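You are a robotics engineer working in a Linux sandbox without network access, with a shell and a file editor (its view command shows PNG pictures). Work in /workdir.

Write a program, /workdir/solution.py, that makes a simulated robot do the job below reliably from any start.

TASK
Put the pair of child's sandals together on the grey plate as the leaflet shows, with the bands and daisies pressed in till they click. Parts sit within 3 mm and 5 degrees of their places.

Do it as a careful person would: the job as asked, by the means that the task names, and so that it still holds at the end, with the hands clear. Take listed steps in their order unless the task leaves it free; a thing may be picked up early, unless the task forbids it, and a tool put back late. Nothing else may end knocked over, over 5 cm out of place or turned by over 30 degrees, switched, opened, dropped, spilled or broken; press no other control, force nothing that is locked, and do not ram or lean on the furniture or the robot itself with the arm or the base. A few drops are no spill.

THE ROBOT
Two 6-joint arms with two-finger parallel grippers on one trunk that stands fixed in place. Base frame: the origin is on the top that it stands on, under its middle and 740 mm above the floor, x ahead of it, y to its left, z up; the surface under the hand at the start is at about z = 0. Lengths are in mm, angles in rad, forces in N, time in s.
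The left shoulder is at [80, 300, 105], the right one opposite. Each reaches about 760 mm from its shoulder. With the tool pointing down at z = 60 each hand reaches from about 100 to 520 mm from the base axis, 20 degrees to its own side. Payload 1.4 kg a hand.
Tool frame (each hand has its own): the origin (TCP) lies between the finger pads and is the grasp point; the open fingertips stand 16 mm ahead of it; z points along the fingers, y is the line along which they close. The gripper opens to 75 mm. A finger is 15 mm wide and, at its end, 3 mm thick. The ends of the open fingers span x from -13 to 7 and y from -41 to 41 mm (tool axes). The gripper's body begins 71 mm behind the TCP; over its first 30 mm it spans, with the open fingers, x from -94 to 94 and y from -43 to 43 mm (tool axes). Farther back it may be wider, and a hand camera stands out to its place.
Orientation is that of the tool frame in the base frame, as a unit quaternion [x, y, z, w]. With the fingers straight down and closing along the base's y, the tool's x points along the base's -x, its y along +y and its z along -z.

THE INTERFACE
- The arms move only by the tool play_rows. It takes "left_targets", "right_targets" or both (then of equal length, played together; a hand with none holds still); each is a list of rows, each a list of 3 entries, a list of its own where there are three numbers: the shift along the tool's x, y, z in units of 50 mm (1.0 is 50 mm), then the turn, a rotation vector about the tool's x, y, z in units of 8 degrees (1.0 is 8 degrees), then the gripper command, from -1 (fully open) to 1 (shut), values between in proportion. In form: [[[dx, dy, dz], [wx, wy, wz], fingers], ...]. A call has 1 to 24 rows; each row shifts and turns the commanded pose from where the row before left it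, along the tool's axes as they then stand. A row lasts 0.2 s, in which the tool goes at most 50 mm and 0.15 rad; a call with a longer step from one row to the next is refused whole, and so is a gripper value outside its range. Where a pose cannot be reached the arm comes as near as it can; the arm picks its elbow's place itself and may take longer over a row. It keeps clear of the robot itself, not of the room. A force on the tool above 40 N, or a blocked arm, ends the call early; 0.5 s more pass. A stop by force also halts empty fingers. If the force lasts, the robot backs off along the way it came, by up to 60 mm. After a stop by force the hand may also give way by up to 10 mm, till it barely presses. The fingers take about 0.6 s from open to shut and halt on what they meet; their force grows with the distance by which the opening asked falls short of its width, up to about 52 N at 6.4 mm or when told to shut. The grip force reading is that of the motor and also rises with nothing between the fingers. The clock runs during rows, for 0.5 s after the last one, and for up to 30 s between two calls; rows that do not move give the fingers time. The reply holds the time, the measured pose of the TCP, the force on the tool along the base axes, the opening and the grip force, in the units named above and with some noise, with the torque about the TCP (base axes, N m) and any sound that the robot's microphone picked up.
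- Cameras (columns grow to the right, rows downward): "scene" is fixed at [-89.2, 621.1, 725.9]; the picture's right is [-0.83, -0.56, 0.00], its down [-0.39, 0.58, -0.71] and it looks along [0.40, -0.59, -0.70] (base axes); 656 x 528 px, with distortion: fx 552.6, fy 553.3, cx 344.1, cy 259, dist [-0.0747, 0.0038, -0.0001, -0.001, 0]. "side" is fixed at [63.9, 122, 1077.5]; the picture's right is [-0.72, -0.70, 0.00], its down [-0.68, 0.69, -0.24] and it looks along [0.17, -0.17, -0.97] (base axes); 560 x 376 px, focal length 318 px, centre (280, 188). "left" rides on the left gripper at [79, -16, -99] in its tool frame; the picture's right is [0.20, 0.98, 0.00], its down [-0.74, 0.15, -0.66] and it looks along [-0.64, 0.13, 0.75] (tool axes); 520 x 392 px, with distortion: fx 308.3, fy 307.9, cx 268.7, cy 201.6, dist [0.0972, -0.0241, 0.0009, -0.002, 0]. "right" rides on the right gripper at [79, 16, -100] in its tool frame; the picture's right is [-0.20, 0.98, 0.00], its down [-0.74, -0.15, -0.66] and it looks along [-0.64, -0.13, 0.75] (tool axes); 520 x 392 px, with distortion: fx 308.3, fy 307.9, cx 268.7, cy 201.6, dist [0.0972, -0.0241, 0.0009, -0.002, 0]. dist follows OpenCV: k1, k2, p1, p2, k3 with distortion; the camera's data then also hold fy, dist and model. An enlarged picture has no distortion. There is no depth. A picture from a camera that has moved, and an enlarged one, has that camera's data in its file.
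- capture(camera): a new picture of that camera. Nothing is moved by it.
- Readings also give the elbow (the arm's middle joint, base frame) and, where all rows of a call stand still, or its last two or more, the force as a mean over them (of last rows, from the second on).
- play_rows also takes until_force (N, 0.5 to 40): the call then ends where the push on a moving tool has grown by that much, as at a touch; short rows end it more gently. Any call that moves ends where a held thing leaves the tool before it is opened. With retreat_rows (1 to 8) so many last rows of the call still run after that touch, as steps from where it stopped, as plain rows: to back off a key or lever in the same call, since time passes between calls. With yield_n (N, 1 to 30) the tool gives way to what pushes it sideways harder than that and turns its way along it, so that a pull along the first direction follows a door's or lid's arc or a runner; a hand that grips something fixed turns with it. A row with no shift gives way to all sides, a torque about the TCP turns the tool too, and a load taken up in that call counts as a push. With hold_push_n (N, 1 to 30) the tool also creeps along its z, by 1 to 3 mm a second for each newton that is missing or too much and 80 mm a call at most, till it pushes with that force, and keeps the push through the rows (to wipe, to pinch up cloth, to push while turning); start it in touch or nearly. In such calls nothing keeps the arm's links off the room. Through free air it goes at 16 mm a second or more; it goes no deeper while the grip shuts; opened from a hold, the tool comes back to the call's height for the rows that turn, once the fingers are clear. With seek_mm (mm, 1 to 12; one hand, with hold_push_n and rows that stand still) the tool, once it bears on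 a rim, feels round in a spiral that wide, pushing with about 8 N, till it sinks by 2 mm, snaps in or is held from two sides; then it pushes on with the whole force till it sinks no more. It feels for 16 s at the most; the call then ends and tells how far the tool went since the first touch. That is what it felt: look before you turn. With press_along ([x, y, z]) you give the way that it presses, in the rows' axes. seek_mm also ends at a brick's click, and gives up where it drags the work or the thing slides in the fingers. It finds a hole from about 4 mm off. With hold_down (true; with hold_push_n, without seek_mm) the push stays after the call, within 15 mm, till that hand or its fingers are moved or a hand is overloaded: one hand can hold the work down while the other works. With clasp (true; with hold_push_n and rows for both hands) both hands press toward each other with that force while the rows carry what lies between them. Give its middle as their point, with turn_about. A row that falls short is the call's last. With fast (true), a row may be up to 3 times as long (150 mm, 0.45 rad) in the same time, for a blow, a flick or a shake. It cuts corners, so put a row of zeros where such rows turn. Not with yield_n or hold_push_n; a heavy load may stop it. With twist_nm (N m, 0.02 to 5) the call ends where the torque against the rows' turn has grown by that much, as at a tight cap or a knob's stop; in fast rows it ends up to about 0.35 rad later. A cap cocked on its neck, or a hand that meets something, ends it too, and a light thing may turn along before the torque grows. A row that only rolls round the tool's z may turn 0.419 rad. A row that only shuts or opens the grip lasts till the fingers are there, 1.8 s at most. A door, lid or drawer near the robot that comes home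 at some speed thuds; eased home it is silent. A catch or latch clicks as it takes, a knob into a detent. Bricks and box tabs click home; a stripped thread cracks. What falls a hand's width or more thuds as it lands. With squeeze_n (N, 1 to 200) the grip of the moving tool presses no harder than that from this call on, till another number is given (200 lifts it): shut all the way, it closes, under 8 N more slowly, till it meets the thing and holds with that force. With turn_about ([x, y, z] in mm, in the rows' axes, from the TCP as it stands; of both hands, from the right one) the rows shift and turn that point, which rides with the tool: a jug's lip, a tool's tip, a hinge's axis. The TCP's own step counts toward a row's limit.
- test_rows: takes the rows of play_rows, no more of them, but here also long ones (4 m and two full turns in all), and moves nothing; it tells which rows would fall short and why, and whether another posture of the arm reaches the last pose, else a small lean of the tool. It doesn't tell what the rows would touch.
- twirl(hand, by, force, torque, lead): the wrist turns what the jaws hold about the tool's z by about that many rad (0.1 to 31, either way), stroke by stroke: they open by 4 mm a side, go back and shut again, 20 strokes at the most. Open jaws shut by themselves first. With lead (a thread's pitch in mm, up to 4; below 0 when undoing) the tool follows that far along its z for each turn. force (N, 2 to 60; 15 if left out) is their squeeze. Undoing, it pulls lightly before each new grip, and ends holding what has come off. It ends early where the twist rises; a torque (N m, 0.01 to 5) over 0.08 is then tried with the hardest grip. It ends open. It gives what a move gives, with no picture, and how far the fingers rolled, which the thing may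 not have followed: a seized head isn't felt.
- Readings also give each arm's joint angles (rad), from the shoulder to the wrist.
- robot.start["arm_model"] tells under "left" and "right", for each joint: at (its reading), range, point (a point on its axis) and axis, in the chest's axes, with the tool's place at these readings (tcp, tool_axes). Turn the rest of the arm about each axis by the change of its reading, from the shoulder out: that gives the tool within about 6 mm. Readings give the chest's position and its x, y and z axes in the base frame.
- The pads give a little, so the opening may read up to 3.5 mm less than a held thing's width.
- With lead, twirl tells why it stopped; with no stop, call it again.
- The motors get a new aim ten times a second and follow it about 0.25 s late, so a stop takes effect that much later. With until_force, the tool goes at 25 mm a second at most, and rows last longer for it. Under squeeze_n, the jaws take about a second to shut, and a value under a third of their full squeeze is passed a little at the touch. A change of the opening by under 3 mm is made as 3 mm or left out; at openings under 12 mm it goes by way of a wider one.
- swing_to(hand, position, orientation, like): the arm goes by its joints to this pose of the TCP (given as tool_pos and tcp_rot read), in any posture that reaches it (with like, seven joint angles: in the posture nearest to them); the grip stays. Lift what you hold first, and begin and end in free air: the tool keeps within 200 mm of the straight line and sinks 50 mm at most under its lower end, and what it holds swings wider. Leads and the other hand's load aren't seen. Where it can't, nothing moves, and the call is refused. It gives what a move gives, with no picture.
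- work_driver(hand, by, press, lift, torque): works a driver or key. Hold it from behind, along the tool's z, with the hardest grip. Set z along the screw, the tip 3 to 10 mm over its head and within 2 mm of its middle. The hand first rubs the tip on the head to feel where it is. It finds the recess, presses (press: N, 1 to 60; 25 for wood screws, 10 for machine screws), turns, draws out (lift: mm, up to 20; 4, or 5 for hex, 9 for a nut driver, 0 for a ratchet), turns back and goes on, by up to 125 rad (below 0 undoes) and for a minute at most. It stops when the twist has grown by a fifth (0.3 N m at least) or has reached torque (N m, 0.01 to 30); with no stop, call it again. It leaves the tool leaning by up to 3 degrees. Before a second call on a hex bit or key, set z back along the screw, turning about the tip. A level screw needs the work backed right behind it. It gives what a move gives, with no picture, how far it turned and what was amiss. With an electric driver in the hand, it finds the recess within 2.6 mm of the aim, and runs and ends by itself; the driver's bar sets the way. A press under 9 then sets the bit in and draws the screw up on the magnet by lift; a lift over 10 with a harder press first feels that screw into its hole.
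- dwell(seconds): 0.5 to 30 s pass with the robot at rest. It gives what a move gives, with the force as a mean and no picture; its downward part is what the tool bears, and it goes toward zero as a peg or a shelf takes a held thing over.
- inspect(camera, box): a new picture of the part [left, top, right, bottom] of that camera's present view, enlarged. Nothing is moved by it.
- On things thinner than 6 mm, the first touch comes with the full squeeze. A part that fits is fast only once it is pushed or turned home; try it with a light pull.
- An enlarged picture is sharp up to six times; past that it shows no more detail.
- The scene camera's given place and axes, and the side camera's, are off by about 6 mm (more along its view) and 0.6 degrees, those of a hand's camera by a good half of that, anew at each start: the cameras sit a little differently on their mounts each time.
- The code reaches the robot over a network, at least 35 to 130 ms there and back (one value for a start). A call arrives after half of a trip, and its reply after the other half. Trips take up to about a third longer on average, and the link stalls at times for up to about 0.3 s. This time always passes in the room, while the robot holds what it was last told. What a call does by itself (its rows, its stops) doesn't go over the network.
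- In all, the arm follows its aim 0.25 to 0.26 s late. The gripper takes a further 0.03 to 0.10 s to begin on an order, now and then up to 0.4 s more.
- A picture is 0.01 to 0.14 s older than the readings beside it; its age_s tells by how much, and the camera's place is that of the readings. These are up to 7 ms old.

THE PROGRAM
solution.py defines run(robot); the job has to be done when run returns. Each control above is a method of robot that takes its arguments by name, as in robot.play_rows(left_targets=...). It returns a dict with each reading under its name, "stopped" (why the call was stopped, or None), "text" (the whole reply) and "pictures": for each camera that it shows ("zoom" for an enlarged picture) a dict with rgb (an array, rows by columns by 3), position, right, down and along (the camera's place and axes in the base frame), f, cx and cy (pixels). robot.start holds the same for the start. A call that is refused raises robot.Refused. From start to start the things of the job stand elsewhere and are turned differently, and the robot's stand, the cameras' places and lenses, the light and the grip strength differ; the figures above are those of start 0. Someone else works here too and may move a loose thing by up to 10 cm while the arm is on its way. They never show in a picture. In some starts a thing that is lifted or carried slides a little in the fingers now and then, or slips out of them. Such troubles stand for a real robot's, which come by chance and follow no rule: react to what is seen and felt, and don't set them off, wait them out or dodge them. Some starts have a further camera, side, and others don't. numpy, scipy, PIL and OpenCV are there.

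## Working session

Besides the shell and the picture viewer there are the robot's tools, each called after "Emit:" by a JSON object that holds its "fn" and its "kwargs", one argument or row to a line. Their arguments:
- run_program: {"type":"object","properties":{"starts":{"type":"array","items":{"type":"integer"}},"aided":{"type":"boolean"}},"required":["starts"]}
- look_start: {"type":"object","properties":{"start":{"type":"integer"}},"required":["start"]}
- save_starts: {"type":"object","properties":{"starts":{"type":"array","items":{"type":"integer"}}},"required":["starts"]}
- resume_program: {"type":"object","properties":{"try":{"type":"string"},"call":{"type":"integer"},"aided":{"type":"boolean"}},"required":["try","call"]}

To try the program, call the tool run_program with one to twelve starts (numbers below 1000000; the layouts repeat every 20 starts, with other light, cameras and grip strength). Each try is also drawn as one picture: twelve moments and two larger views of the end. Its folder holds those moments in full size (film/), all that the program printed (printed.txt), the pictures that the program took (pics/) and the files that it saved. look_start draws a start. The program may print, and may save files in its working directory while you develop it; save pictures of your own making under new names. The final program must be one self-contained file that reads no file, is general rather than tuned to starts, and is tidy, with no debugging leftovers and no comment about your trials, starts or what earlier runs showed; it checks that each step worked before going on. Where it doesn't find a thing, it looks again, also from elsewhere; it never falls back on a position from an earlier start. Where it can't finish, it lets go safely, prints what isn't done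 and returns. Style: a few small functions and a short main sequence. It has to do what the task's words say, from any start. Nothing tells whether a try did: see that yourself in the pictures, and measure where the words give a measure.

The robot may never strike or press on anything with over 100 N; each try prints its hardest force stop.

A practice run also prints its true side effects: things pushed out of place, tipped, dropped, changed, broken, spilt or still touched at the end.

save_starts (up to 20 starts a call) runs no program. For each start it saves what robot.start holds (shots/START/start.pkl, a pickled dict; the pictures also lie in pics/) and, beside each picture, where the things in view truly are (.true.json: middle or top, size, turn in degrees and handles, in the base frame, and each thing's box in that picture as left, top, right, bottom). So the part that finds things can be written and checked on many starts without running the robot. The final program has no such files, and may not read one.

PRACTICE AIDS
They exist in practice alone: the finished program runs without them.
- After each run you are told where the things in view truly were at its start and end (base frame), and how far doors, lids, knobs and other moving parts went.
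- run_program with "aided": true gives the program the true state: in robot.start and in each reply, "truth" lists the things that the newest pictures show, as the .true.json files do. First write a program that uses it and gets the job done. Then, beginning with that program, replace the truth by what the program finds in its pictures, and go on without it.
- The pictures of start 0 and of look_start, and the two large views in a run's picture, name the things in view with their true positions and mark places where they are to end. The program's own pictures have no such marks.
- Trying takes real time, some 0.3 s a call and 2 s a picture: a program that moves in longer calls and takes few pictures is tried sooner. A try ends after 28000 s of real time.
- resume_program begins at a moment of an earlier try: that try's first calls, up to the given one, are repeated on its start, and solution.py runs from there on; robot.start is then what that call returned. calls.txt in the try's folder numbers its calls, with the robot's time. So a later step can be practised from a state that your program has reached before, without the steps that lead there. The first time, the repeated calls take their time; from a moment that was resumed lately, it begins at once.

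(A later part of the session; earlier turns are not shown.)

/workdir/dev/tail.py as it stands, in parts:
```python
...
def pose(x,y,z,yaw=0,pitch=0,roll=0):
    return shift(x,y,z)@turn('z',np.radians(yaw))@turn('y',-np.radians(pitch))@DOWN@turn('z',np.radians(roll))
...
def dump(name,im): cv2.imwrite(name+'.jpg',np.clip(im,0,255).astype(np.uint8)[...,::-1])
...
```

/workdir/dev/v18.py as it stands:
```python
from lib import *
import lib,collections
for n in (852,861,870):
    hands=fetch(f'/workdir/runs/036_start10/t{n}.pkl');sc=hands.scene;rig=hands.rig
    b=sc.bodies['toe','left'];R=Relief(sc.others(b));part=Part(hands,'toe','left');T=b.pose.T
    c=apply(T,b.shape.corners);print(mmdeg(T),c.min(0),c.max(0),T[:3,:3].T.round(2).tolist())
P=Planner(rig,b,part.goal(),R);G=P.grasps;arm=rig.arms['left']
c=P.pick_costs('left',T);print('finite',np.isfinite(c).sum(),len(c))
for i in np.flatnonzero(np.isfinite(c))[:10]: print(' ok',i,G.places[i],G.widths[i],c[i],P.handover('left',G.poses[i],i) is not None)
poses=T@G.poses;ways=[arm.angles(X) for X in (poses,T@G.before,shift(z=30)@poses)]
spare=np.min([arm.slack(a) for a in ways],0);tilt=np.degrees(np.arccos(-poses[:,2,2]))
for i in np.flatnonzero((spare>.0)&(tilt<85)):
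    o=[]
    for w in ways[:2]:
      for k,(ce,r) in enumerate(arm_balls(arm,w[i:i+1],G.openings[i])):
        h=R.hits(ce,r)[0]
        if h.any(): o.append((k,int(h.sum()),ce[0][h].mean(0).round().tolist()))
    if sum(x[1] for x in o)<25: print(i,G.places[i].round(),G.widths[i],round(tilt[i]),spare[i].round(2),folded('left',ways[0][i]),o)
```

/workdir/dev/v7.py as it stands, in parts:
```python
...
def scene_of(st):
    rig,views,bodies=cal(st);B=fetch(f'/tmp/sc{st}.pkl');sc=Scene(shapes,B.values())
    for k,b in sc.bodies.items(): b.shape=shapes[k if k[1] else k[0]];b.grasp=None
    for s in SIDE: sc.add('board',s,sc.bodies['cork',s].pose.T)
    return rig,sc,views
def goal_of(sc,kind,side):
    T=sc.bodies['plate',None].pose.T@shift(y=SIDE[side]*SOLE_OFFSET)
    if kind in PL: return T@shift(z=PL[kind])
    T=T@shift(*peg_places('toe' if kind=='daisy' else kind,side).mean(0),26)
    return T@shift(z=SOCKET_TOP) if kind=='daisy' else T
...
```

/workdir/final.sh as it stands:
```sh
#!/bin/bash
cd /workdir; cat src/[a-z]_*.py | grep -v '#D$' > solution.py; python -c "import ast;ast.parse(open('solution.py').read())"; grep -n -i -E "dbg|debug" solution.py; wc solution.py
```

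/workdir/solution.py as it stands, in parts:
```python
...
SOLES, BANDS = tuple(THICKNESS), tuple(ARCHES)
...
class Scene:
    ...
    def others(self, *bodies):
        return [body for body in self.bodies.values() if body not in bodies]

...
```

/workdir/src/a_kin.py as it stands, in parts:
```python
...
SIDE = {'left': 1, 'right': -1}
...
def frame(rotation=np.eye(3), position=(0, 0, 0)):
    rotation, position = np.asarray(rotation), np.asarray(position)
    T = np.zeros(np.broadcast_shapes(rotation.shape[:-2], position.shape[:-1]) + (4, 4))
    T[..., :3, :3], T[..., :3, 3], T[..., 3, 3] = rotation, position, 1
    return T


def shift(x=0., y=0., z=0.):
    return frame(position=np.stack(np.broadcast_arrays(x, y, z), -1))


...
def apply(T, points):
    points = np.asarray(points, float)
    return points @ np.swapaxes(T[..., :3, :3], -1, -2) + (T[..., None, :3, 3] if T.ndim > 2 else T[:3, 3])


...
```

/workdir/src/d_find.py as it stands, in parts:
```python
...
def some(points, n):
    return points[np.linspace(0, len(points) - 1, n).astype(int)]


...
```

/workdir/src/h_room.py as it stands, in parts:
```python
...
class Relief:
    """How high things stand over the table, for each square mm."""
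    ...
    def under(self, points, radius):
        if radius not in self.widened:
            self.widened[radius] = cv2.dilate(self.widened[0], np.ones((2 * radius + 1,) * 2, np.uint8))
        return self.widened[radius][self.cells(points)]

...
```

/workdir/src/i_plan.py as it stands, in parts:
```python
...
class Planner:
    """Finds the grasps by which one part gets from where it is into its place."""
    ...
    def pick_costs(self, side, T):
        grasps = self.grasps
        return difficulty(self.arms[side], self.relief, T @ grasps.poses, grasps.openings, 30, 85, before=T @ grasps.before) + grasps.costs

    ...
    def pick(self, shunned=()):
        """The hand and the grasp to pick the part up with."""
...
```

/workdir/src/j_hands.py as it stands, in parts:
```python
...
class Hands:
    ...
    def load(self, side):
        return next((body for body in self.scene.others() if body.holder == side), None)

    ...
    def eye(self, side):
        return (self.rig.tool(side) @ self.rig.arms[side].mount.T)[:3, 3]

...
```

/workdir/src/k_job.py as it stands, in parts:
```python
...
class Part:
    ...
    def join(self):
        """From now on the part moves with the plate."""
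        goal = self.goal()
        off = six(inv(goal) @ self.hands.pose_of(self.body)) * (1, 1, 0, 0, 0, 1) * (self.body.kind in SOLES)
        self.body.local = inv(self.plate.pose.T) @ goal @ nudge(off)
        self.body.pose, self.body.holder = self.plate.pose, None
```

```bash
cd /workdir; echo '{}' > dev/cfg.json; ./final.sh; python -m pyflakes solution.py; python dev/v18.py 2>&1 | tail -40; cat src/c_vision.py | head -150
```

```text
 1914 11486 96521 solution.py
[542.93 209.15  14.41  93.41 -61.41  53.39] [507.69 178.52  -1.8 ] [578.4  225.14  28.  ] [[0.33, -0.22, 0.92], [-0.94, -0.17, 0.29], [0.09, -0.96, -0.27]]
[542.96 210.79  15.82  91.39 -60.25  54.25] [507.72 180.15   0.1 ] [578.43 226.57  29.6 ] [[0.33, -0.19, 0.93], [-0.94, -0.16, 0.3], [0.09, -0.97, -0.23]]
[542.62 210.13  15.18  63.46  96.44 -69.33] [507.4  179.49  -0.75] [578.09 226.1   28.77] [[-0.32, 0.21, -0.92], [0.94, 0.17, -0.29], [0.1, -0.96, -0.25]]
finite 0 1955
163 [  4. -30.   7.] 3.15 47 0.01 False [(0, 19, [502.0, 197.0, 20.0])]
200 [  4. -30.   7.] 3.15 31 0.02 False [(0, 14, [501.0, 200.0, 20.0])]
202 [  4. -30.   7.] 3.15 45 0.29 False [(0, 20, [501.0, 200.0, 19.0])]

# ---------------------------------------------------------------- estimates

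class Offsets:
    """Six estimated numbers that are expected to be near a given value."""

    def __init__(self, spread, expected=0.):
        self.spread, self.expected = np.ones(6) * spread, np.ones(6) * expected
        self.value = self.expected.copy()

    def error(self):
        return self.value - self.expected

    def step(self, change):
        self.value = self.value + change


class Pose:
    """An estimated pose that is expected to stay near where it was set."""

    def __init__(self, T, spread):
        self.set(T, spread)

    def set(self, T, spread):
        self.T, self.expected, self.spread = T, T, np.array(spread, float)

    def error(self):
        return six(inv(self.expected) @ self.T)

    def step(self, change):
        self.T = self.T @ nudge(change)


def spread(mm, degrees):
    return np.r_[np.ones(3) * mm, np.ones(3) * degrees * DEGREE]


FREE, LEVEL = spread(50, 40), spread((50, 50, .2), (.1, .1, 40))
PLAY = (.002, .001, .001, .002, .003, .003)


class Arm:
    """What the pictures have shown of how an arm truly stands for its readings."""

    def __init__(self, side, mount):
        self.side, self.given_mount, self.foot = side, mount, shift(60, 300 * SIDE[side])
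        self.stand = Pose(self.foot @ nudge((0, 0, 0, .003 * SIDE[side], -.012, 0)), (9, 3, 1.5, .003, .004, 1e-6))
        self.offsets = Offsets((.008, .008, .01, .03, .028, .04), (-.005, .002, .005, 0, 0, 0))
        self.sag = Offsets((1e-6, .001, .002, .008, .008, 1e-6), (0, .0005, .001, .007, .017, 0))
        self.mount = Pose(mount, (2.5, 2.5, 5, .006, .006, .005))

    def unknowns(self):
        return [self.stand, self.offsets, self.sag, self.mount]

    def bend(self, q):
        return self.offsets.value + self.sag.value * weight_torques(self.side, q)

    def base(self):
        return self.stand.T @ inv(self.foot)

    def angles(self, T):
        return inverse(self.side, inv(self.base()) @ T)

    def limbs(self, angles):
        """The centres of balls that hold the arm up to the wrist."""
        frames = links(self.side, angles)
        return np.concatenate([apply(self.base() @ frames[k], centres) for k, centres in LIMBS], -2)

    def slack(self, angles):
        return slack(angles - self.offsets.value)


class Posture:
    """An arm at one moment."""

    def __init__(self, arm, q, opening, before=None):
        self.arm, self.q, self.opening = arm, q, opening
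        self.load, self.joints = weight_torques(arm.side, q), joint_twists(arm.side, q)
        self.play = Offsets(PLAY, before.play.value * np.exp(-length(q - before.q) / .5) if before else 0.)

    def angles(self):
        return self.q + self.arm.offsets.value + self.arm.sag.value * self.load + self.play.value

    def tool(self):
        return self.arm.base() @ links(self.arm.side, self.angles())[-1]

    def effects(self):
        return [(self.play, self.joints), (self.arm.offsets, self.joints), (self.arm.sag, self.joints * self.load),
                (self.arm.stand, twists(self.arm.stand.T))]


class Body:
    """A thing and its pose: in the base frame, or in the frame of the tool that holds it."""

    def __init__(self, kind, side, shape, T, sure=FREE):
        self.kind, self.side, self.shape, self.pose = kind, side, shape, Pose(T, sure)
        self.holder, self.grasp, self.local = None, None, np.eye(4)

    def origin(self, postures=None):
        return postures[self.holder].tool() @ self.pose.T if self.holder else self.pose.T

    def where(self, postures=None):
        """Maps the shape into the base frame; it may be squashed, or lie on a body whose pose it shares."""
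        return self.origin(postures) @ self.local

    def effects(self, postures):
        carried = postures[self.holder].effects() if self.holder else []
        return [(self.pose, twists(self.origin(postures)))] + carried


# ---------------------------------------------------------------- pictures

def camera_pose(picture):
    axes = np.c_[picture['right'], picture['down'], picture['along']]
    return frame(Rotation.from_matrix(axes).as_matrix(), picture['position'])


def sample(image, uv):
    uv = uv.astype(np.float32)
    flat = uv.reshape(-1, uv.shape[-2], 2)
    values = cv2.remap(image, flat[..., 0], flat[..., 1], cv2.INTER_LINEAR, borderMode=cv2.BORDER_CONSTANT)
    return values.reshape(uv.shape[:-1] + image.shape[2:])


def disc(radius):
    return cv2.getStructuringElement(cv2.MORPH_ELLIPSE, (2 * int(np.ceil(radius)) + 1,) * 2)


def grow(mask, pixels):
    return cv2.dilate(mask, disc(pixels))


def ramp(value, low, high):
    return np.clip((value - low) / (high - low), 0, 1)


def colour_map(rgb, name):
    """A picture in which things of the named colour stand out."""
    r, g, b = np.moveaxis(np.log(rgb + 10), -1, 0)
    maps = {'white': lambda: 2 * b, 'bright': lambda: r + g, 'dark': lambda: -r - g,
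            'pale': lambda: ramp(-np.hypot(r - g, g - b - .02), -.24, -.06) * ramp(g, 4.3, 4.7),
            'grey': lambda: ramp(r + b - 2 * g, -.3, -.05),
            'teal': lambda: ramp(b - r, .2, .7),
            'yellow': lambda: ramp(g - b - 1.5 * abs(r - g - .12), .3, .8),
            'eye': lambda: ramp(g - b - 1.5 * abs(r - g - .12), .1, .7),
            'pink': lambda: ramp(r - g + 1.2 * (b - g), .15, .7)}
    return maps[name]().astype(np.float32)
class View:
python3.13: No module named pyflakes
```

Emit:
{"fn": "run_program", "kwargs": {
  "starts": [21],
  "aided": false
}}

```text
start 21: the program ran to its end; ended at 1244 s after 1092 calls; force stops 0; side effects: none; picture: runs/037_start21/film.png
truly, at the start (base frame, mm): sandal assembly plate middle [287.0, 30.0, 8.0], turned -86.0 degrees; left sandal tread middle [273.0, 207.0, 29.0], turned 0.0 degrees; left cork platform middle [273.0, 307.0, 23.0], turned 0.0 degrees; left footbed middle [273.0, 407.0, 19.0], turned 0.0 degrees; right sandal tread middle [273.0, -157.0, 29.0], turned 0.0 degrees; right cork platform middle [273.0, -257.0, 23.0], turned 0.0 degrees; right footbed middle [273.0, -357.0, 19.0], turned 0.0 degrees; instep band middle [457.0, 396.0, 19.0], turned -76.0 degrees; middle band middle [451.0, 203.0, 32.0], turned 0.0 degrees; left toe band middle [515.0, 290.0, 8.0], turned 169.0 degrees; daisy stud middle [423.0, 291.0, 15.0], turned 108.0 degrees; instep band middle [440.0, -454.0, 8.0], turned 74.0 degrees; middle band middle [451.0, -153.0, 32.0], turned 0.0 degrees; right toe band middle [451.0, -263.0, 31.0], turned 0.0 degrees; daisy stud middle [408.0, -157.0, 15.0], turned 69.0 degrees; left sandal parts board middle [315.0, 308.0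, 11.0], turned -90.0 degrees
truly, at the end (base frame, mm): sandal assembly plate middle [287.0, 30.0, 8.0], turned -86.0 degrees; left sandal tread middle [283.0, 80.0, 21.0], turned 5.0 degrees; left cork platform middle [284.0, 80.0, 21.0], turned 5.0 degrees; left footbed middle [283.0, 80.0, 31.0], turned 5.0 degrees; right sandal tread middle [290.0, -18.0, 21.0], turned 5.0 degrees; right cork platform middle [290.0, -18.0, 21.0], turned 5.0 degrees; right footbed middle [290.0, -18.0, 31.0], turned 5.0 degrees; instep band middle [277.0, 84.0, 51.0], turned 5.0 degrees; middle band middle [317.0, 84.0, 43.0], turned -175.0 degrees; left toe band middle [356.0, 84.0, 42.0], turned -175.0 degrees; daisy stud middle [356.0, 84.0, 64.0], turned 95.0 degrees; instep band middle [285.0, -23.0, 51.0], turned -175.0 degrees; middle band middle [324.0, -16.0, 43.0], turned 5.0 degrees; right toe band middle [362.0, -10.0, 42.0], turned 5.0 degrees; daisy stud middle [362.0, -10.0, 64.0], turned 34.0 degrees; left sandal parts board middle [315.0, 308.0, 11.0], turned -90.0 degrees
Both sandals are put together.
```

View /workdir/runs/037_start21/film.png

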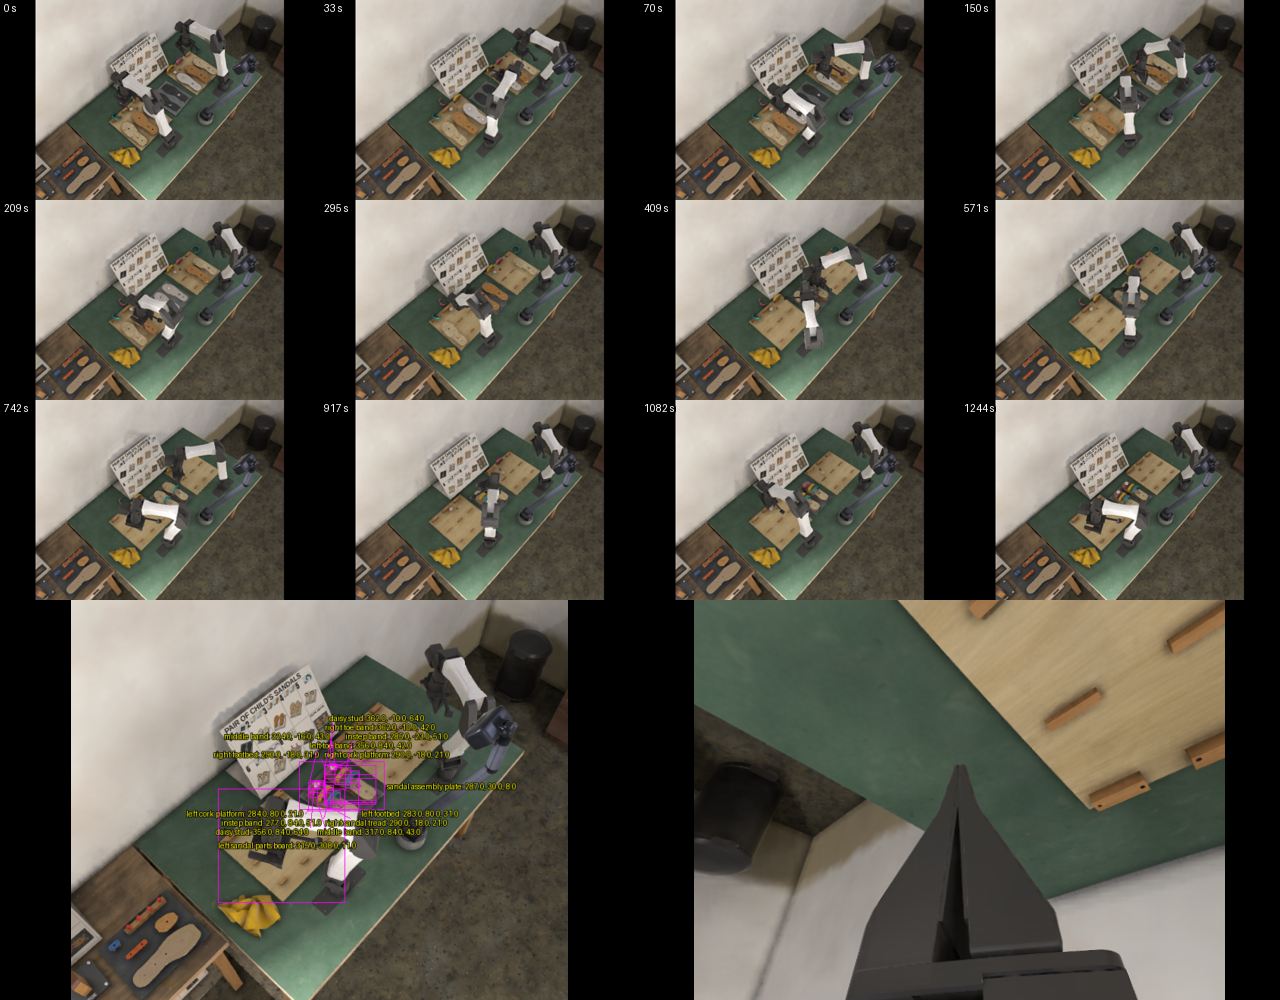

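```bash
cd /workdir; cp solution.py dev/final_037.py; ls runs/037_start21 | head; ls runs/037_start21/film; du -sh runs; df -h /workdir /tmp | cat; ls runs/036_start10 | tr '\n' ' '
```

```text
calls.txt
film
film.png
pics
printed.txt
solution.py
00_0s.png
01_33s.png
02_70s.png
03_150s.png
04_209s.png
05_295s.png
06_409s.png
07_571s.png
08_742s.png
09_917s.png
10_1082s.png
11_1244s.png
5.3G	runs
Filesystem      Size  Used Avail Use% Mounted on
/dev/vda        252G  7.5G   74G  10% /
/dev/vda        252G  7.5G   74G  10% /
calls.txt cp833.pkl film film.png pics printed.txt r001.jpg r002.jpg s001.pkl s002.pkl solution.py t842.pkl t852.pkl t861.pkl t870.pkl t879.pkl t888.pkl t897.pkl t906.pkl t915.pkl t924.pkl t933.pkl t942.pkl t951.pkl 
```

```bash
cd /workdir; ls runs/036_start10/pics | head -30; cat runs/036_start10/printed.txt | head -30; grep -n "toe left" -A12 runs/035_start10/printed.txt | head -60
```

```text
1002_left.json
1002_left.png
1005_left.json
1005_left.png
1008_left.json
1008_left.png
893_zoom.json
893_zoom.png
900_left.json
900_left.png
903_left.json
903_left.png
906_left.json
906_left.png
909_left.json
909_left.png
912_left.json
912_left.png
915_left.json
915_left.png
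919_left.json
919_left.png
922_left.json
922_left.png
925_left.json
925_left.png
928_left.json
928_left.png
931_left.json
931_left.png
== checkpoint 833 (10, 'toe', 'left') t=889
[833] pick toe left left [-0.   0.  21.7] 16.0 tilt 22.0 at [540. 222.  17.   8.   5.  86.]
[839]  refine 1 toe 0.01/1 [0.5, -3.1, -0.1, 0.2, 0.1, -1.7]
[839]  refine 2 toe 0.12/16 [-0.1, -3.7, -0.1, 1.8, 0.5, -2.7]
[842] TROUBLE it is not where it should be None
[852] TROUBLE no grasp reaches it None
[861] TROUBLE no grasp reaches it None
[870] TROUBLE no grasp reaches it None
[879] TROUBLE no grasp reaches it None
[888] TROUBLE no grasp reaches it None
[897] TROUBLE no grasp reaches it None
[906] TROUBLE no grasp reaches it None
[915] TROUBLE no grasp reaches it None
[924] TROUBLE no grasp reaches it None
[933] TROUBLE no grasp reaches it None
[942] TROUBLE no grasp reaches it None
STOPPED the left toe could not be set in: it would not go home
.                                                                           
.                                                                           
.                                                                           
.                                                                           
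.                                                                           
.                                                                           
.                                                                           
.                                                                           
.                                                                           
.                                                                           
.                                                                           
.                                                                           
.                                                                           
361:[834] pick toe left left [-0.   0.  21.7] 16.0 tilt 22.0 at [540. 222.  17.   8.   5.  86.]
362-[840]  refine 139 toe 0.00/0 [0.0, 0.0, 0.0, 0.0, -0.0, 0.0]
363-[840]  refine 140 toe 0.06/7 [0.2, -1.1, -0.7, 2.4, -2.2, 0.0]
364-[843] TROUBLE it is not where it should be None
365-[853] TROUBLE no grasp reaches it None
366-[862] TROUBLE no grasp reaches it None
367-[871] TROUBLE no grasp reaches it None
368-[880] TROUBLE no grasp reaches it None
369-[889] TROUBLE no grasp reaches it None
370-[898] TROUBLE no grasp reaches it None
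371-[907] TROUBLE no grasp reaches it None
372-[916] TROUBLE no grasp reaches it None
373-[925] TROUBLE no grasp reaches it None
```

```bash
cd /workdir; cat mo.py; python mo.py 036 893 900 903 906 909 912 2>&1 | tail -3
```

```text
import cv2,numpy as np,sys
run=sys.argv[1];I=[cv2.imread(f'/workdir/runs/{run}/r{int(n):03d}.jpg') for n in sys.argv[2:]]
T=[]
for n,i in zip(sys.argv[2:],I):
    for k in range(i.shape[1]//520):
        t=i[:,520*k:520*k+520].copy();cv2.putText(t,n,(5,20),0,.7,(0,255,255),2);T.append(t)
c=4 if len(T)>6 else 3 if len(T) in(3,5) else 2
T+=[T[0]*0]*(-len(T)%c)
cv2.imwrite('/workdir/pics/m.png',np.vstack([np.hstack(T[i:i+c]) for i in range(0,len(T),c)]))
    for k in range(i.shape[1]//520):
                   ^^^^^^^
AttributeError: 'NoneType' object has no attribute 'shape'
```

View /workdir/pics/m.png

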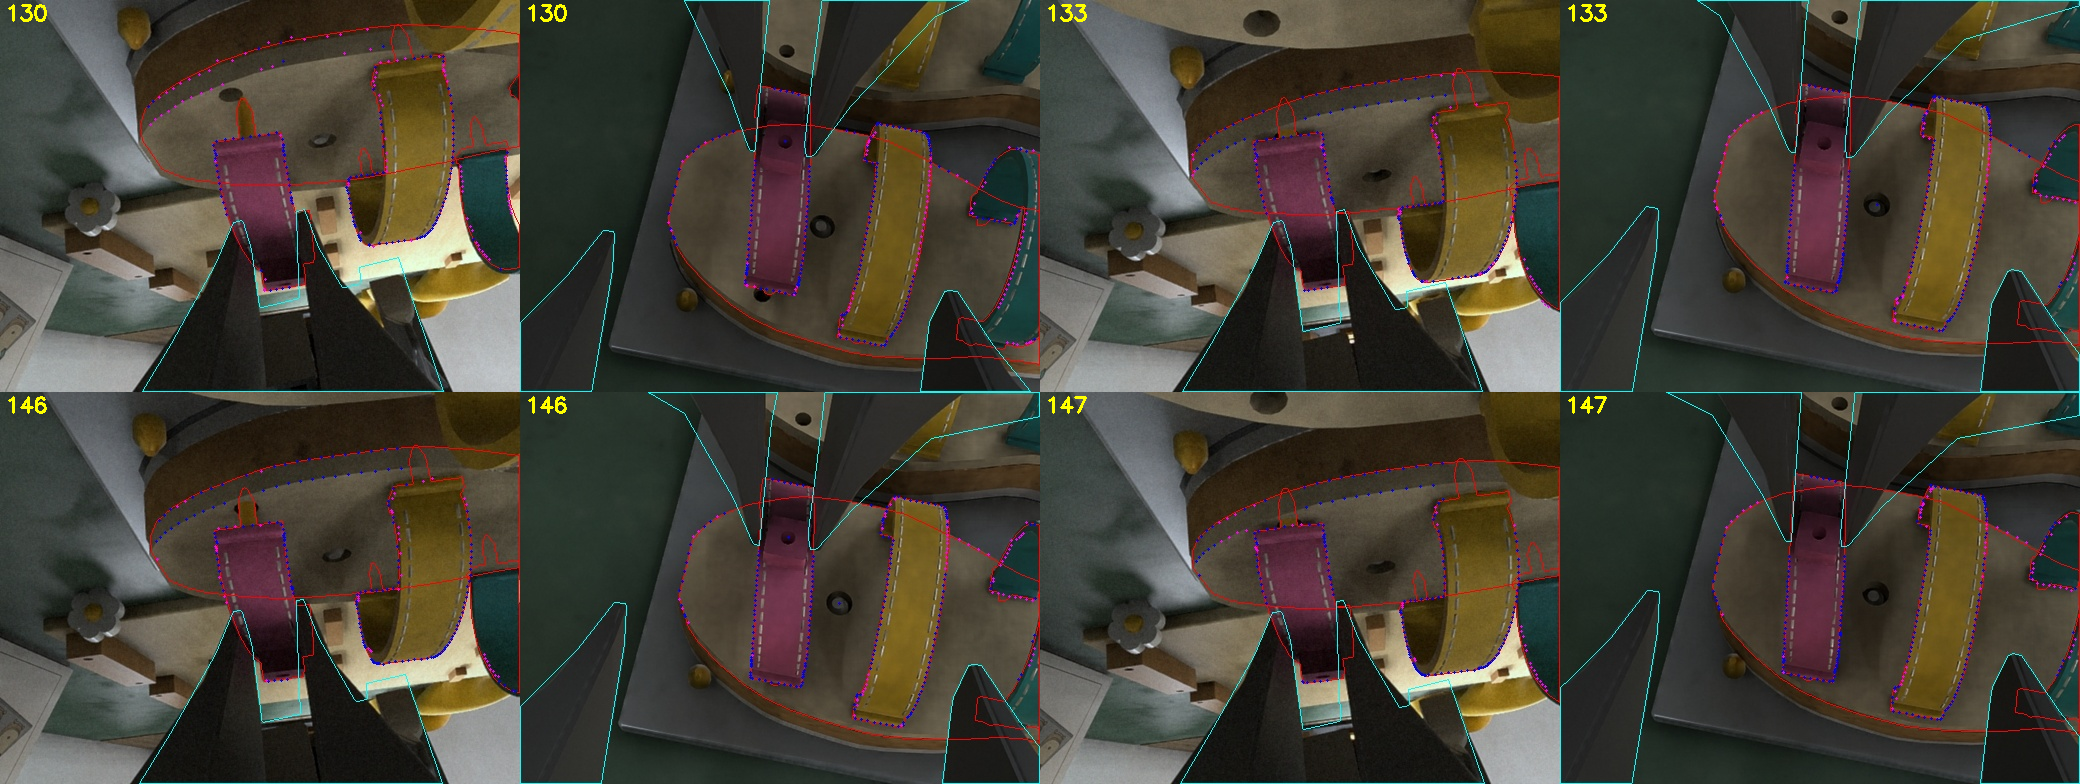

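```bash
cd /workdir; cat > mp.py <<'E'
import cv2,numpy as np,sys,glob
run=glob.glob(f'/workdir/runs/{sys.argv[1]}*')[0]
T=[]
for n in sys.argv[2:]:
    f=glob.glob(f'{run}/pics/{int(n):03d}_*.png')[0];t=cv2.resize(cv2.imread(f),(520,392));cv2.putText(t,n,(5,20),0,.7,(0,255,255),2);T.append(t)
c=3 if len(T)>4 or len(T)==3 else 2
T+=[T[0]*0]*(-len(T)%c)
cv2.imwrite('/workdir/pics/m.png',np.vstack([np.hstack(T[i:i+c]) for i in range(0,len(T),c)]))
E
python mp.py 036 893 900 903 906
```

```text
(no output)
```

View /workdir/pics/m.png

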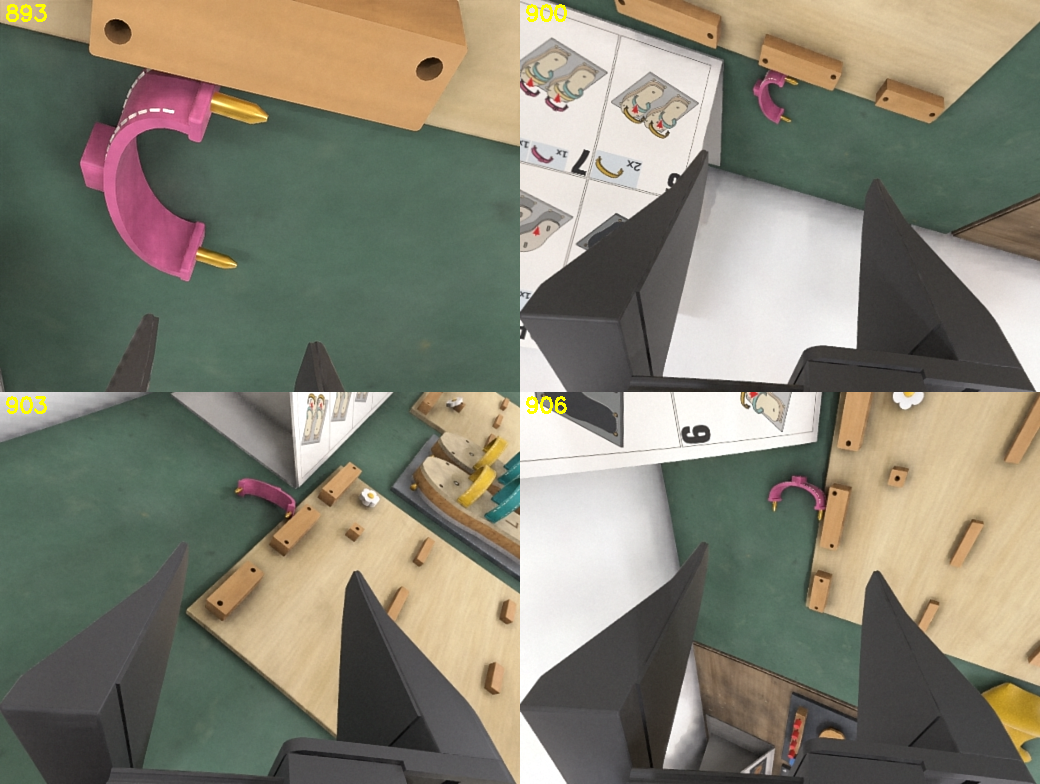

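```bash
cd /workdir; python - <<'E'
import json,glob
for st in range(20):
    seen={}
    for f in glob.glob(f'shots/{st}/pics/*.true.json'):
        d=json.load(open(f));d=d if isinstance(d,list) else d.get('things',d)
        for t in d:
            if 'band' in t['name'] or 'daisy' in t['name']:
                c=t.get('middle') or t.get('centre');seen[(t['name'][:9],tuple(round(v) for v in c))]=1
    print(st,' '.join(f'{n.split()[0][:4]}{list(c)}' for n,c in sorted(seen) if not (c[2]>29 and c[2]<45) and not(n.startswith('dai') and c[2]>24)).replace(', ',','))
E
```

```text
0 dais[434,274,15] dais[439,-245,15] inst[485,-379,19] inst[553,379,8] left[585,272,8] righ[563,-312,8]
1 dais[408,-157,15] dais[423,291,15] inst[440,-454,8] inst[457,396,19] left[515,290,8]
2 dais[409,-235,15] dais[419,392,15] inst[452,440,14] inst[503,-331,9] midd[494,-439,8] midd[494,277,8]
3 dais[450,308,21] dais[455,-248,15] inst[520,-395,8] inst[533,436,13] left[507,352,20]
4 dais[388,167,15] dais[409,-443,15] inst[480,411,8] righ[412,-328,16]
5 dais[348,69,15] dais[394,-294,15] inst[407,365,13] inst[463,-466,20] left[545,198,8] righ[453,-415,15]
6 dais[447,-242,21] dais[471,196,15] inst[463,-355,16] inst[500,422,23] midd[582,305,8]
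7 dais[446,-231,15] dais[453,384,15] inst[578,465,8] left[585,358,8] midd[467,203,13]
8 dais[410,117,15] dais[411,-170,15] inst[459,-439,19] inst[513,361,8] left[517,260,8] midd[412,20,8]
9 dais[386,-180,15] dais[429,138,12] inst[513,432,8] left[495,335,8]
10 dais[453,-300,17] dais[462,93,15] inst[478,372,13] inst[553,-469,8] left[546,220,25]
11 dais[383,-209,21] dais[399,152,7] inst[469,457,9] midd[466,-171,22] midd[503,278,8] righ[430,-310,16]
12 dais[450,158,21] dais[464,-238,15] inst[500,353,13] inst[535,-446,13]
13 dais[387,-215,21] dais[398,300,15] inst[497,-394,8] left[465,310,19] righ[502,-189,8]
14 dais[383,-184,15] dais[422,311,15] inst[455,-385,21] left[489,341,21] midd[435,113,8]
15 dais[461,-274,15] dais[462,364,17] inst[497,557,20] inst[539,-123,8] righ[465,-134,16]
16 dais[355,-81,15] dais[411,362,15] inst[431,548,8] inst[446,-359,20] left[487,351,9] midd[437,231,16] righ[465,-242,22]
17 dais[400,358,21] dais[424,-144,14] inst[470,-336,8] inst[536,444,17] left[541,425,8] righ[440,-206,16]
18 dais[391,-300,21] dais[400,158,21] inst[459,-517,13] left[457,-55,8] midd[437,56,16]
19 dais[400,358,21] dais[409,-52,15] inst[446,548,20] inst[484,-336,8] left[499,433,8]
```

```bash
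cd /workdir; cat src/d_find.py | sed -n 95,189p; cat dev/fake.py; cat dev/v3.py | head -30
```

```text
    return sorted(found, key=lambda item: -item[0])


def colour_places(views, colour, areas, covers=()):
    """Places where the rays to a colour's patches meet, those that most pictures agree on first."""
    eyes, rays, owners = np.zeros((0, 3)), np.zeros((0, 3)), []
    for i, view in enumerate(views):
        mask = (view.map(colour) > .5) & (view.clear(covers) > 0)
        _, _, stats, middles = cv2.connectedComponentsWithStats(mask.view(np.uint8))
        eye = view.camera()[:3, 3]
        sizes = stats[:, 4] * (length(view.on_level(middles, 20) - eye).clip(0, 700) / view.focal[0]) ** 2
        fitting = view.rays(middles[(sizes > areas[0]) & (sizes < areas[1])])
        eyes, rays, owners = np.r_[eyes, np.tile(eye, (len(fitting), 1))], np.r_[rays, fitting], owners + [i] * len(fitting)
    a, b = np.nonzero(np.triu(rays @ rays.T < .98) & np.not_equal.outer(owners, owners))
    normal = np.cross(rays[b], np.cross(rays[a], rays[b]))
    places = eyes[a] + rays[a] * (((eyes[b] - eyes[a]) * normal).sum(1) / (rays[a] * normal).sum(1))[:, None]
    places = places[(length(np.cross(places - eyes[b], rays[b])) < 12) & (abs(places[:, 2] - 35) < 45)]
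    near = np.maximum(1 - (length(np.cross(places[:, None] - eyes, rays)) / 16) ** 2, 0)
    while len(places) and near.sum(1).max() > 1.2:
        best = near.sum(1).argmax()
        used = near[best] > 0
        yield meeting_point(eyes[used], rays[used], places[best])
        near[:, used] = 0


def meeting_point(eyes, rays, near):
    across = np.eye(3) - rays[:, :, None] * rays[:, None]
    return np.linalg.solve(across.sum(0) + .01 * np.eye(3), np.einsum('nij,nj->i', across, eyes) + .01 * near)


def some(points, n):
    return points[np.linspace(0, len(points) - 1, n).astype(int)]


class Patch:
    """The pixels of one colour around a place, in one picture."""

    def __init__(self, view, colour, place, radius, clear):
        self.view, self.clear, self.camera = view, clear, view.camera()
        centre = apply(inv(self.camera), place)
        self.scale = centre[2] / view.focal[0]
        around = cv2.circle(0 * clear, view.pixels(centre).astype(int), int(1.6 * radius / self.scale), 1, -1)
        mask = ((view.map(colour) > .45) & (clear > 0)).view(np.uint8) & around
        _, labels, stats, middles = cv2.connectedComponentsWithStats(grow(mask, 1 / self.scale))
        near = 1 + np.flatnonzero(length(middles[1:] - view.pixels(centre)) * self.scale < 1.1 * radius)
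        near = near[stats[near, 4] >= .1 * stats[near, 4].max(initial=0)]
        self.uv = np.argwhere(np.isin(labels, near) & (mask > 0))[:, ::-1].astype(float)

    def pull(self, points, centres, n):
        """For many poses: how badly the points and the pixels match, and the equations that improve it."""
        local = apply(inv(self.camera), points)
        uv, seen = self.view.pixels(local), some(self.uv, n)
        visible = sample(self.clear, uv) > 0
        squares = (uv ** 2).sum(-1)[..., None] - 2 * uv @ seen.T + (seen ** 2).sum(-1)
        partner = squares.argmin(1)[..., None]
        misses = np.concatenate([uv - seen[squares.argmin(2)], np.take_along_axis(uv, partner, 1) - seen], 1) * self.scale
        local = np.concatenate([local, np.take_along_axis(local, partner, 1)], 1)
        shares = np.c_[visible / points.shape[1], np.full(partner.shape[:2], 1 / n)]
        near = 1 / (1 + (misses ** 2).sum(-1) / 16)
        slope = np.concatenate([np.broadcast_to(np.eye(2), local.shape[:2] + (2, 2)), -(local[..., :2] / local[..., 2:])[..., None]], -1)
        slope = slope @ self.camera[:3, :3].T
        J = np.concatenate([slope, np.cross((apply(self.camera, local) - centres[:, None])[:, :, None], slope)], -1)
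        J, weights = J.reshape(len(J), -1, 6), np.repeat(shares * near, 2, 1)[..., None]
        weighted = np.swapaxes(J * weights, 1, 2)
        return (shares * (1 - near)).sum(1), weighted @ J, weighted @ misses.reshape(len(J), -1, 1)


def patches_around(views, body, place, covers):
    """The patches of a body's colour around a place, from the pictures that show most of them."""
    patches = []
    for view in views:
        clear, box = view.clear(covers), place + .6 * body.shape.radius * np.vstack([np.eye(3), -np.eye(3)])
        if apply(inv(view.camera()), place)[2] > 40 and sample(clear, view.project(box)).mean() > .6:
            patches.append(Patch(view, COLOURS[body.kind], place, body.shape.radius, clear))
    return sorted([patch for patch in patches if len(patch.uv) > 30], key=lambda patch: -len(patch.uv))[:4]


def likely_poses(patches, cloud, near, keep=4):
    """Tries a body every way round against its colour's patches, and returns the poses that match best."""
    rays = np.array([patch.view.rays(patch.uv.mean(0)) for patch in patches])
    centre = meeting_point(np.array([patch.camera[:3, 3] for patch in patches]), rays, near)
    mean = cloud.mean(0)
    rotations = Rotation.random(700, random_state=0)
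    centres = np.tile(centre, (len(rotations), 1))
    for left, n in zip((250, 120, 60, 40, 30, 30, 30, 30, 30, 30), (30, 40, 60, 80, 120, 120, 160, 160, 200, 200)):
        points = apply(frame(rotations.as_matrix(), centres), some(cloud, n) - mean)
        cost, H, g = [sum(parts) for parts in zip(*[patch.pull(points, centres, n) for patch in patches])]
        best = np.argsort(cost)[:left]
        change = -1.8 * np.linalg.solve(H + np.diag([.02] * 3 + [2.] * 3), g)[best, :, 0]
        rotations, centres = Rotation.from_rotvec(change[:, 3:]) * rotations[best], centres[best] + change[:, :3]
    poses = []
    for T in frame(rotations.as_matrix(), centres) @ shift(*-mean):
        if all(cKDTree(apply(other, cloud)).query(apply(T, some(cloud, 60)))[0].max() > 2.5 for other in poses):
            poses.append(T)
    return poses[:keep]
from v7 import *
import traceback
for _f in ['/workdir/dev/devrun.py']: pass
import lib
NOTES=[]
class Fake:
    Refused=type('Refused',(Exception,),{})
    def __init__(s,rig): s.T={h:links(h,REST)[-1] for h in SIDE};s.w={h:75. for h in SIDE};s.clock=0;s.hold={}
    def reply(s):
        r=dict(stopped=None,clock=s.clock)
        for h in SIDE: r[h+'_joint angles']=np.insert(inverse(h,s.T[h]),2,0);r[h+'_grip_width']=s.w[h];r[h+'_grip_force']=0
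        return r
    def play_rows(s,until_force=None,squeeze_n=None,**k):
        (h,rows),=k.items();h=h[:-8];assert len(rows)<=24
        for d,w,f in rows:
            assert length(np.array(d))<=1 and length(np.array(w))*8*DEGREE<=.15
            s.T[h]=s.T[h]@nudge(np.r_[np.array(d)*50,np.array(w)*8*DEGREE]);s.w[h]=max((1-f)*37.5,s.hold.get(h,0));s.clock+=.2
            if slack(inverse(h,s.T[h]))<-.0: NOTES.append('LIMIT')
        s.clock+=.5
        return s.reply()
lib.DEAD_BAND=np.zeros(6)
nop=lambda *a,**k:None
lib.dbg=lib.dbg_miss=nop
lib.dbg_way=lambda side,way:NOTES.append('noway') if not way else None
def look_at(self,body,sides,beneath=(),sure=None):
    if len(beneath) and len(sides)<2 and NOTES[-1]!='1cam': NOTES.append('1cam')
Hands.look_at=look_at
_take=Hands.take
def take(self,side,body,grasps,i,cameras):
    self.rig.robot.hold[side]=grasps.widths[i];NOTES.append(side[0].upper()+('p' if grasps.widths[i]<5 else '')+'%d'%np.degrees(np.arccos(-self.rig.tool(side)[2,2])));_take(self,side,body,grasps,i,cameras)
    body.pose.T=nudge(rng.normal(0,1,6)*spread(1,2))@body.pose.T
Hands.take=take
lib.dbg_record=nop
def lower(self,cameras,aside):
    side=self.body.holder;self.hands.look_at(self.body,cameras,self.beneath())
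    self.rig.go(side,self.tool_at(0));self.rig.go(side,self.tool_at(0));self.clicked=self.body.kind not in SOLES;NOTES.append('>%d'%np.degrees(np.arccos(-self.rig.tool(side)[2,2])));return True
Part.lower=lower
_pd=Part.put_down
def put_down(self): NOTES.append('DOWN');_pd(self);self.body.pose.T=shift(z=5)@self.body.pose.T
Part.put_down=put_down
rng=np.random.default_rng(0)
if __name__=='__main__':
  for st in [int(a) for a in sys.argv[1:]] or NEW+OLD:
    rig,sc,views=scene_of(st);del views;t0=time.time()
    for b in sc.bodies.values(): b.local=np.eye(4)
    rig.robot=Fake(rig);rig.lag=dict.fromkeys(SIDE,np.zeros(6));rig.clicks=0;rig.fingers=dict.fromkeys(SIDE,-1.);rig.read(rig.robot.reply())
    hands=Hands(rig,sc);NOTES.clear()
    for kind in ORDER:
        a,b=[Part(hands,kind,s) for s in SIDE]
        for p in (a,b)[::1 if a.hinders(b)>=b.hinders(a) else -1]:
            NOTES.append('| '+kind[:2]+p.body.side[0])
            try:
                for _ in range(8):
                    p.advance()
                    if not p.body.holder and p.is_home(): break
                else: NOTES.append('STUCK')
            except Trouble as e:
                NOTES.append(str(e).upper())
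                for h in SIDE: rig.robot.T[h]=links(h,PARKED)[-1]
                rig.read(rig.robot.reply());p.body.holder=None;p.body.pose.T=p.goal();p.turned=np.eye(4)
            p.join()
    print(st,round(time.time()-t0),round(rig.robot.clock),' '.join(NOTES),flush=True)
from v2 import *
FRONT=np.array([(p,(0,1,0),(-1,0,0),(0,0,1),(0,0,0),(0,0,0)) for p in along(np.array([0,-210.,0]),np.array([0,210.,0]),5)])
def cal(st):
    rig,views,bodies=fetch(f'/tmp/cal{st}.pkl',0)
    for b in bodies: b.shape=shapes[(b.kind,b.side) if b.side else b.kind]
    return rig,views,bodies
if __name__=='__main__':
  for st in [int(a) for a in sys.argv[1:]] or NEW+OLD:
    rig,views,bodies=cal(st);tr=truths(st)
    off=np.r_[[b for b in bodies if b.kind=='plate'][0].pose.T[:2,3]-[x for x in tr if 'plate' in x['name']][0]['centre'][:2],0]
    t=time.time()
    f=[T for s,T in match_outline(views,'pale',FRONT,0,np.arange(-9,10,1.5)) if T[0,3]>430]
    leaf=Body('leaflet',None,shapes['leaflet'],f[0]@shift(z=4.5),spread((50,50,1),(.1,.5,20)))
    S=track([(v,leaf,v.clear()) for v in views if v.sees(leaf)],[leaf.pose],(25,15,10,6,4))
    print(st,'leaflet',mmdeg(leaf.pose.T)[[0,1,2,4,5]],np.round(support(S,leaf),2),round(time.time()-t,1))
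    for name,colour,areas in (('instep','teal',(120,3000)),('middle','yellow',(120,3000)),('toe','pink',(120,3000)),('daisy','eye',(15,110)),('daisy','pale',(100,800))):
        t=time.time();P=list(colour_places(views,colour,areas,[leaf]))
        C=np.array([x['centre'] for x in tr if name in x['name']])+off
        d=length(np.array(P)[:,None]-C) if P else np.zeros((1,2))+99
        print('   ',colour,len(P),d.argmin(0),d.min(0).round(0),end='')
    print()
```

```bash
cd /workdir; ls /tmp/*.pkl | wc -l; cat > dev/v19.py <<'E'
from v7 import *
import os
def settle(cloud,R,xy,rng):
    com=cloud.mean(0);pts=some(cloud,300)-com
    rot=Rotation.random(random_state=rng.integers(1e9));xy=np.array(xy,float)
    def h(rots,xys):
        p=apply(frame(rots.as_matrix(),np.c_[xys,np.zeros(len(xys))]),pts);return (R.under(p,0)-p[...,2]).max(1)
    best=h(Rotation.concatenate([rot]),xy[None])[0]
    for it in range(120):
        s=.06 if it<90 else .02
        rots=Rotation.from_rotvec(rng.normal(0,s,(40,3))*(1,1,.2))*rot;xys=xy+rng.normal(0,5*s,(40,2));H=h(rots,xys);k=H.argmin()
        if H[k]<best-1e-3: best,rot,xy=H[k],rots[k],xys[k]
    return frame(rot.as_matrix(),np.r_[xy,best])@shift(*-com)
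def cases():
    if os.path.exists('/tmp/cases.pk'): return pickle.load(open('/tmp/cases.pk','rb'))
    out={};rng=np.random.default_rng(0)
    for st in (10,7,15,3):
        rig,sc,views=scene_of(st);del views;out[st]=[]
        for b in sc.bodies.values(): b.local=np.eye(4)
        for n in range(30):
            kind=(BANDS+('daisy',))[n%4];side=list(SIDE)[n//4%2];b=sc.bodies[kind,side];R=Relief(sc.others(b))
            while 1:
                xy=rng.uniform((380,50),(590 if kind!='daisy' else 540,540))*(1,SIDE[side])
                T=settle(b.shape.cloud,R,xy,rng)
                if apply(T,b.shape.centre)[2]<32: break
            out[st].append((kind,side,T))
    pickle.dump(out,open('/tmp/cases.pk','wb'));return out
if __name__=='__main__':
  bad=0
  for st,L in cases().items():
    rig,sc,views=scene_of(st);del views;t0=time.time()
    for b in sc.bodies.values(): b.local=np.eye(4)
    print(st,'leaflet',sc.bodies['leaflet',None].pose.T[:2,3].round())
    for n,(kind,side,T) in enumerate(L):
        b=sc.bodies[kind,side];old=b.pose.T;b.pose.T=T;t=time.time()
        P=Planner(rig,b,goal_of(sc,kind,side),Relief(sc.others(b)))
        try: h,i=P.pick();r=''if P.grasps.costs[i]<2.1 and time.time()-t<8 else 'costly %.1f'%P.grasps.costs[i]
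        except Trouble: r='NONE finite %d'%sum(np.isfinite(P.pick_costs(s,T)).sum() for s in SIDE);bad+=1
        c=apply(T,b.shape.centre)
        if r: print('  ',n,kind,c.round(),'r',np.hypot(c[0]-60,abs(c[1])-300).round(),'x',T[:3,0].round(2),'z',T[:3,2].round(2),r,round(time.time()-t),flush=True)
        b.pose.T=old
  print('bad',bad)
E
cd dev; time python v19.py
```

```text
38
10 leaflet [544. -63.]
   3 daisy [473. 321.  13.] r 414.0 x [-0.54 -0.84  0.  ] z [-0. -0. -1.] NONE finite 0 1
   7 daisy [ 514. -414.   12.] r 468.0 x [ 0.33 -0.02 -0.94] z [ 0.94 -0.01  0.33] NONE finite 0 0
   9 middle [522. 133.  20.] r 492.0 x [-0.63 -0.04 -0.78] z [-0.78  0.07  0.62] NONE finite 0 1
   15 daisy [ 408. -410.   16.] r 365.0 x [-0.68 -0.69 -0.24] z [-0.46  0.15  0.87] NONE finite 0 0
   18 toe [517. 216.  23.] r 465.0 x [-0.7   0.11 -0.7 ] z [-0.68 -0.39  0.62] NONE finite 0 1
   24 instep [516. 150.  31.] r 480.0 x [-0.49 -0.59 -0.64] z [-0.81  0.04  0.58] costly 2.3 1
7 leaflet [538.  48.]
   1 middle [585. 451.  18.] r 546.0 x [-0.41 -0.13 -0.9 ] z [-0.75 -0.52  0.42] NONE finite 0 1
   27 daisy [432. 256.  13.] r 375.0 x [ 0.99 -0.11 -0.  ] z [-0. -0. -1.] NONE finite 0 0
15 leaflet [550. 138.]
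   7 daisy [ 470. -157.   19.] r 435.0 x [-0.24 -0.88 -0.41] z [ 0.77  0.09 -0.64] NONE finite 0 0
   11 daisy [482. 315.  19.] r 423.0 x [-0.  0. -1.] z [ 0.45 -0.89 -0.  ] NONE finite 0 0
3 leaflet [544.  69.]
   4 instep [ 515. -173.   28.] r 473.0 x [-0.74 -0.41 -0.53] z [-0.45 -0.28  0.85] costly 2.3 1
   26 toe [498. 300.  14.] r 438.0 x [ 0.05  0.18 -0.98] z [0.29 0.94 0.19] NONE finite 0 1
bad 10
real	1m38.318s
user	1m35.878s
sys	0m0.890s
```

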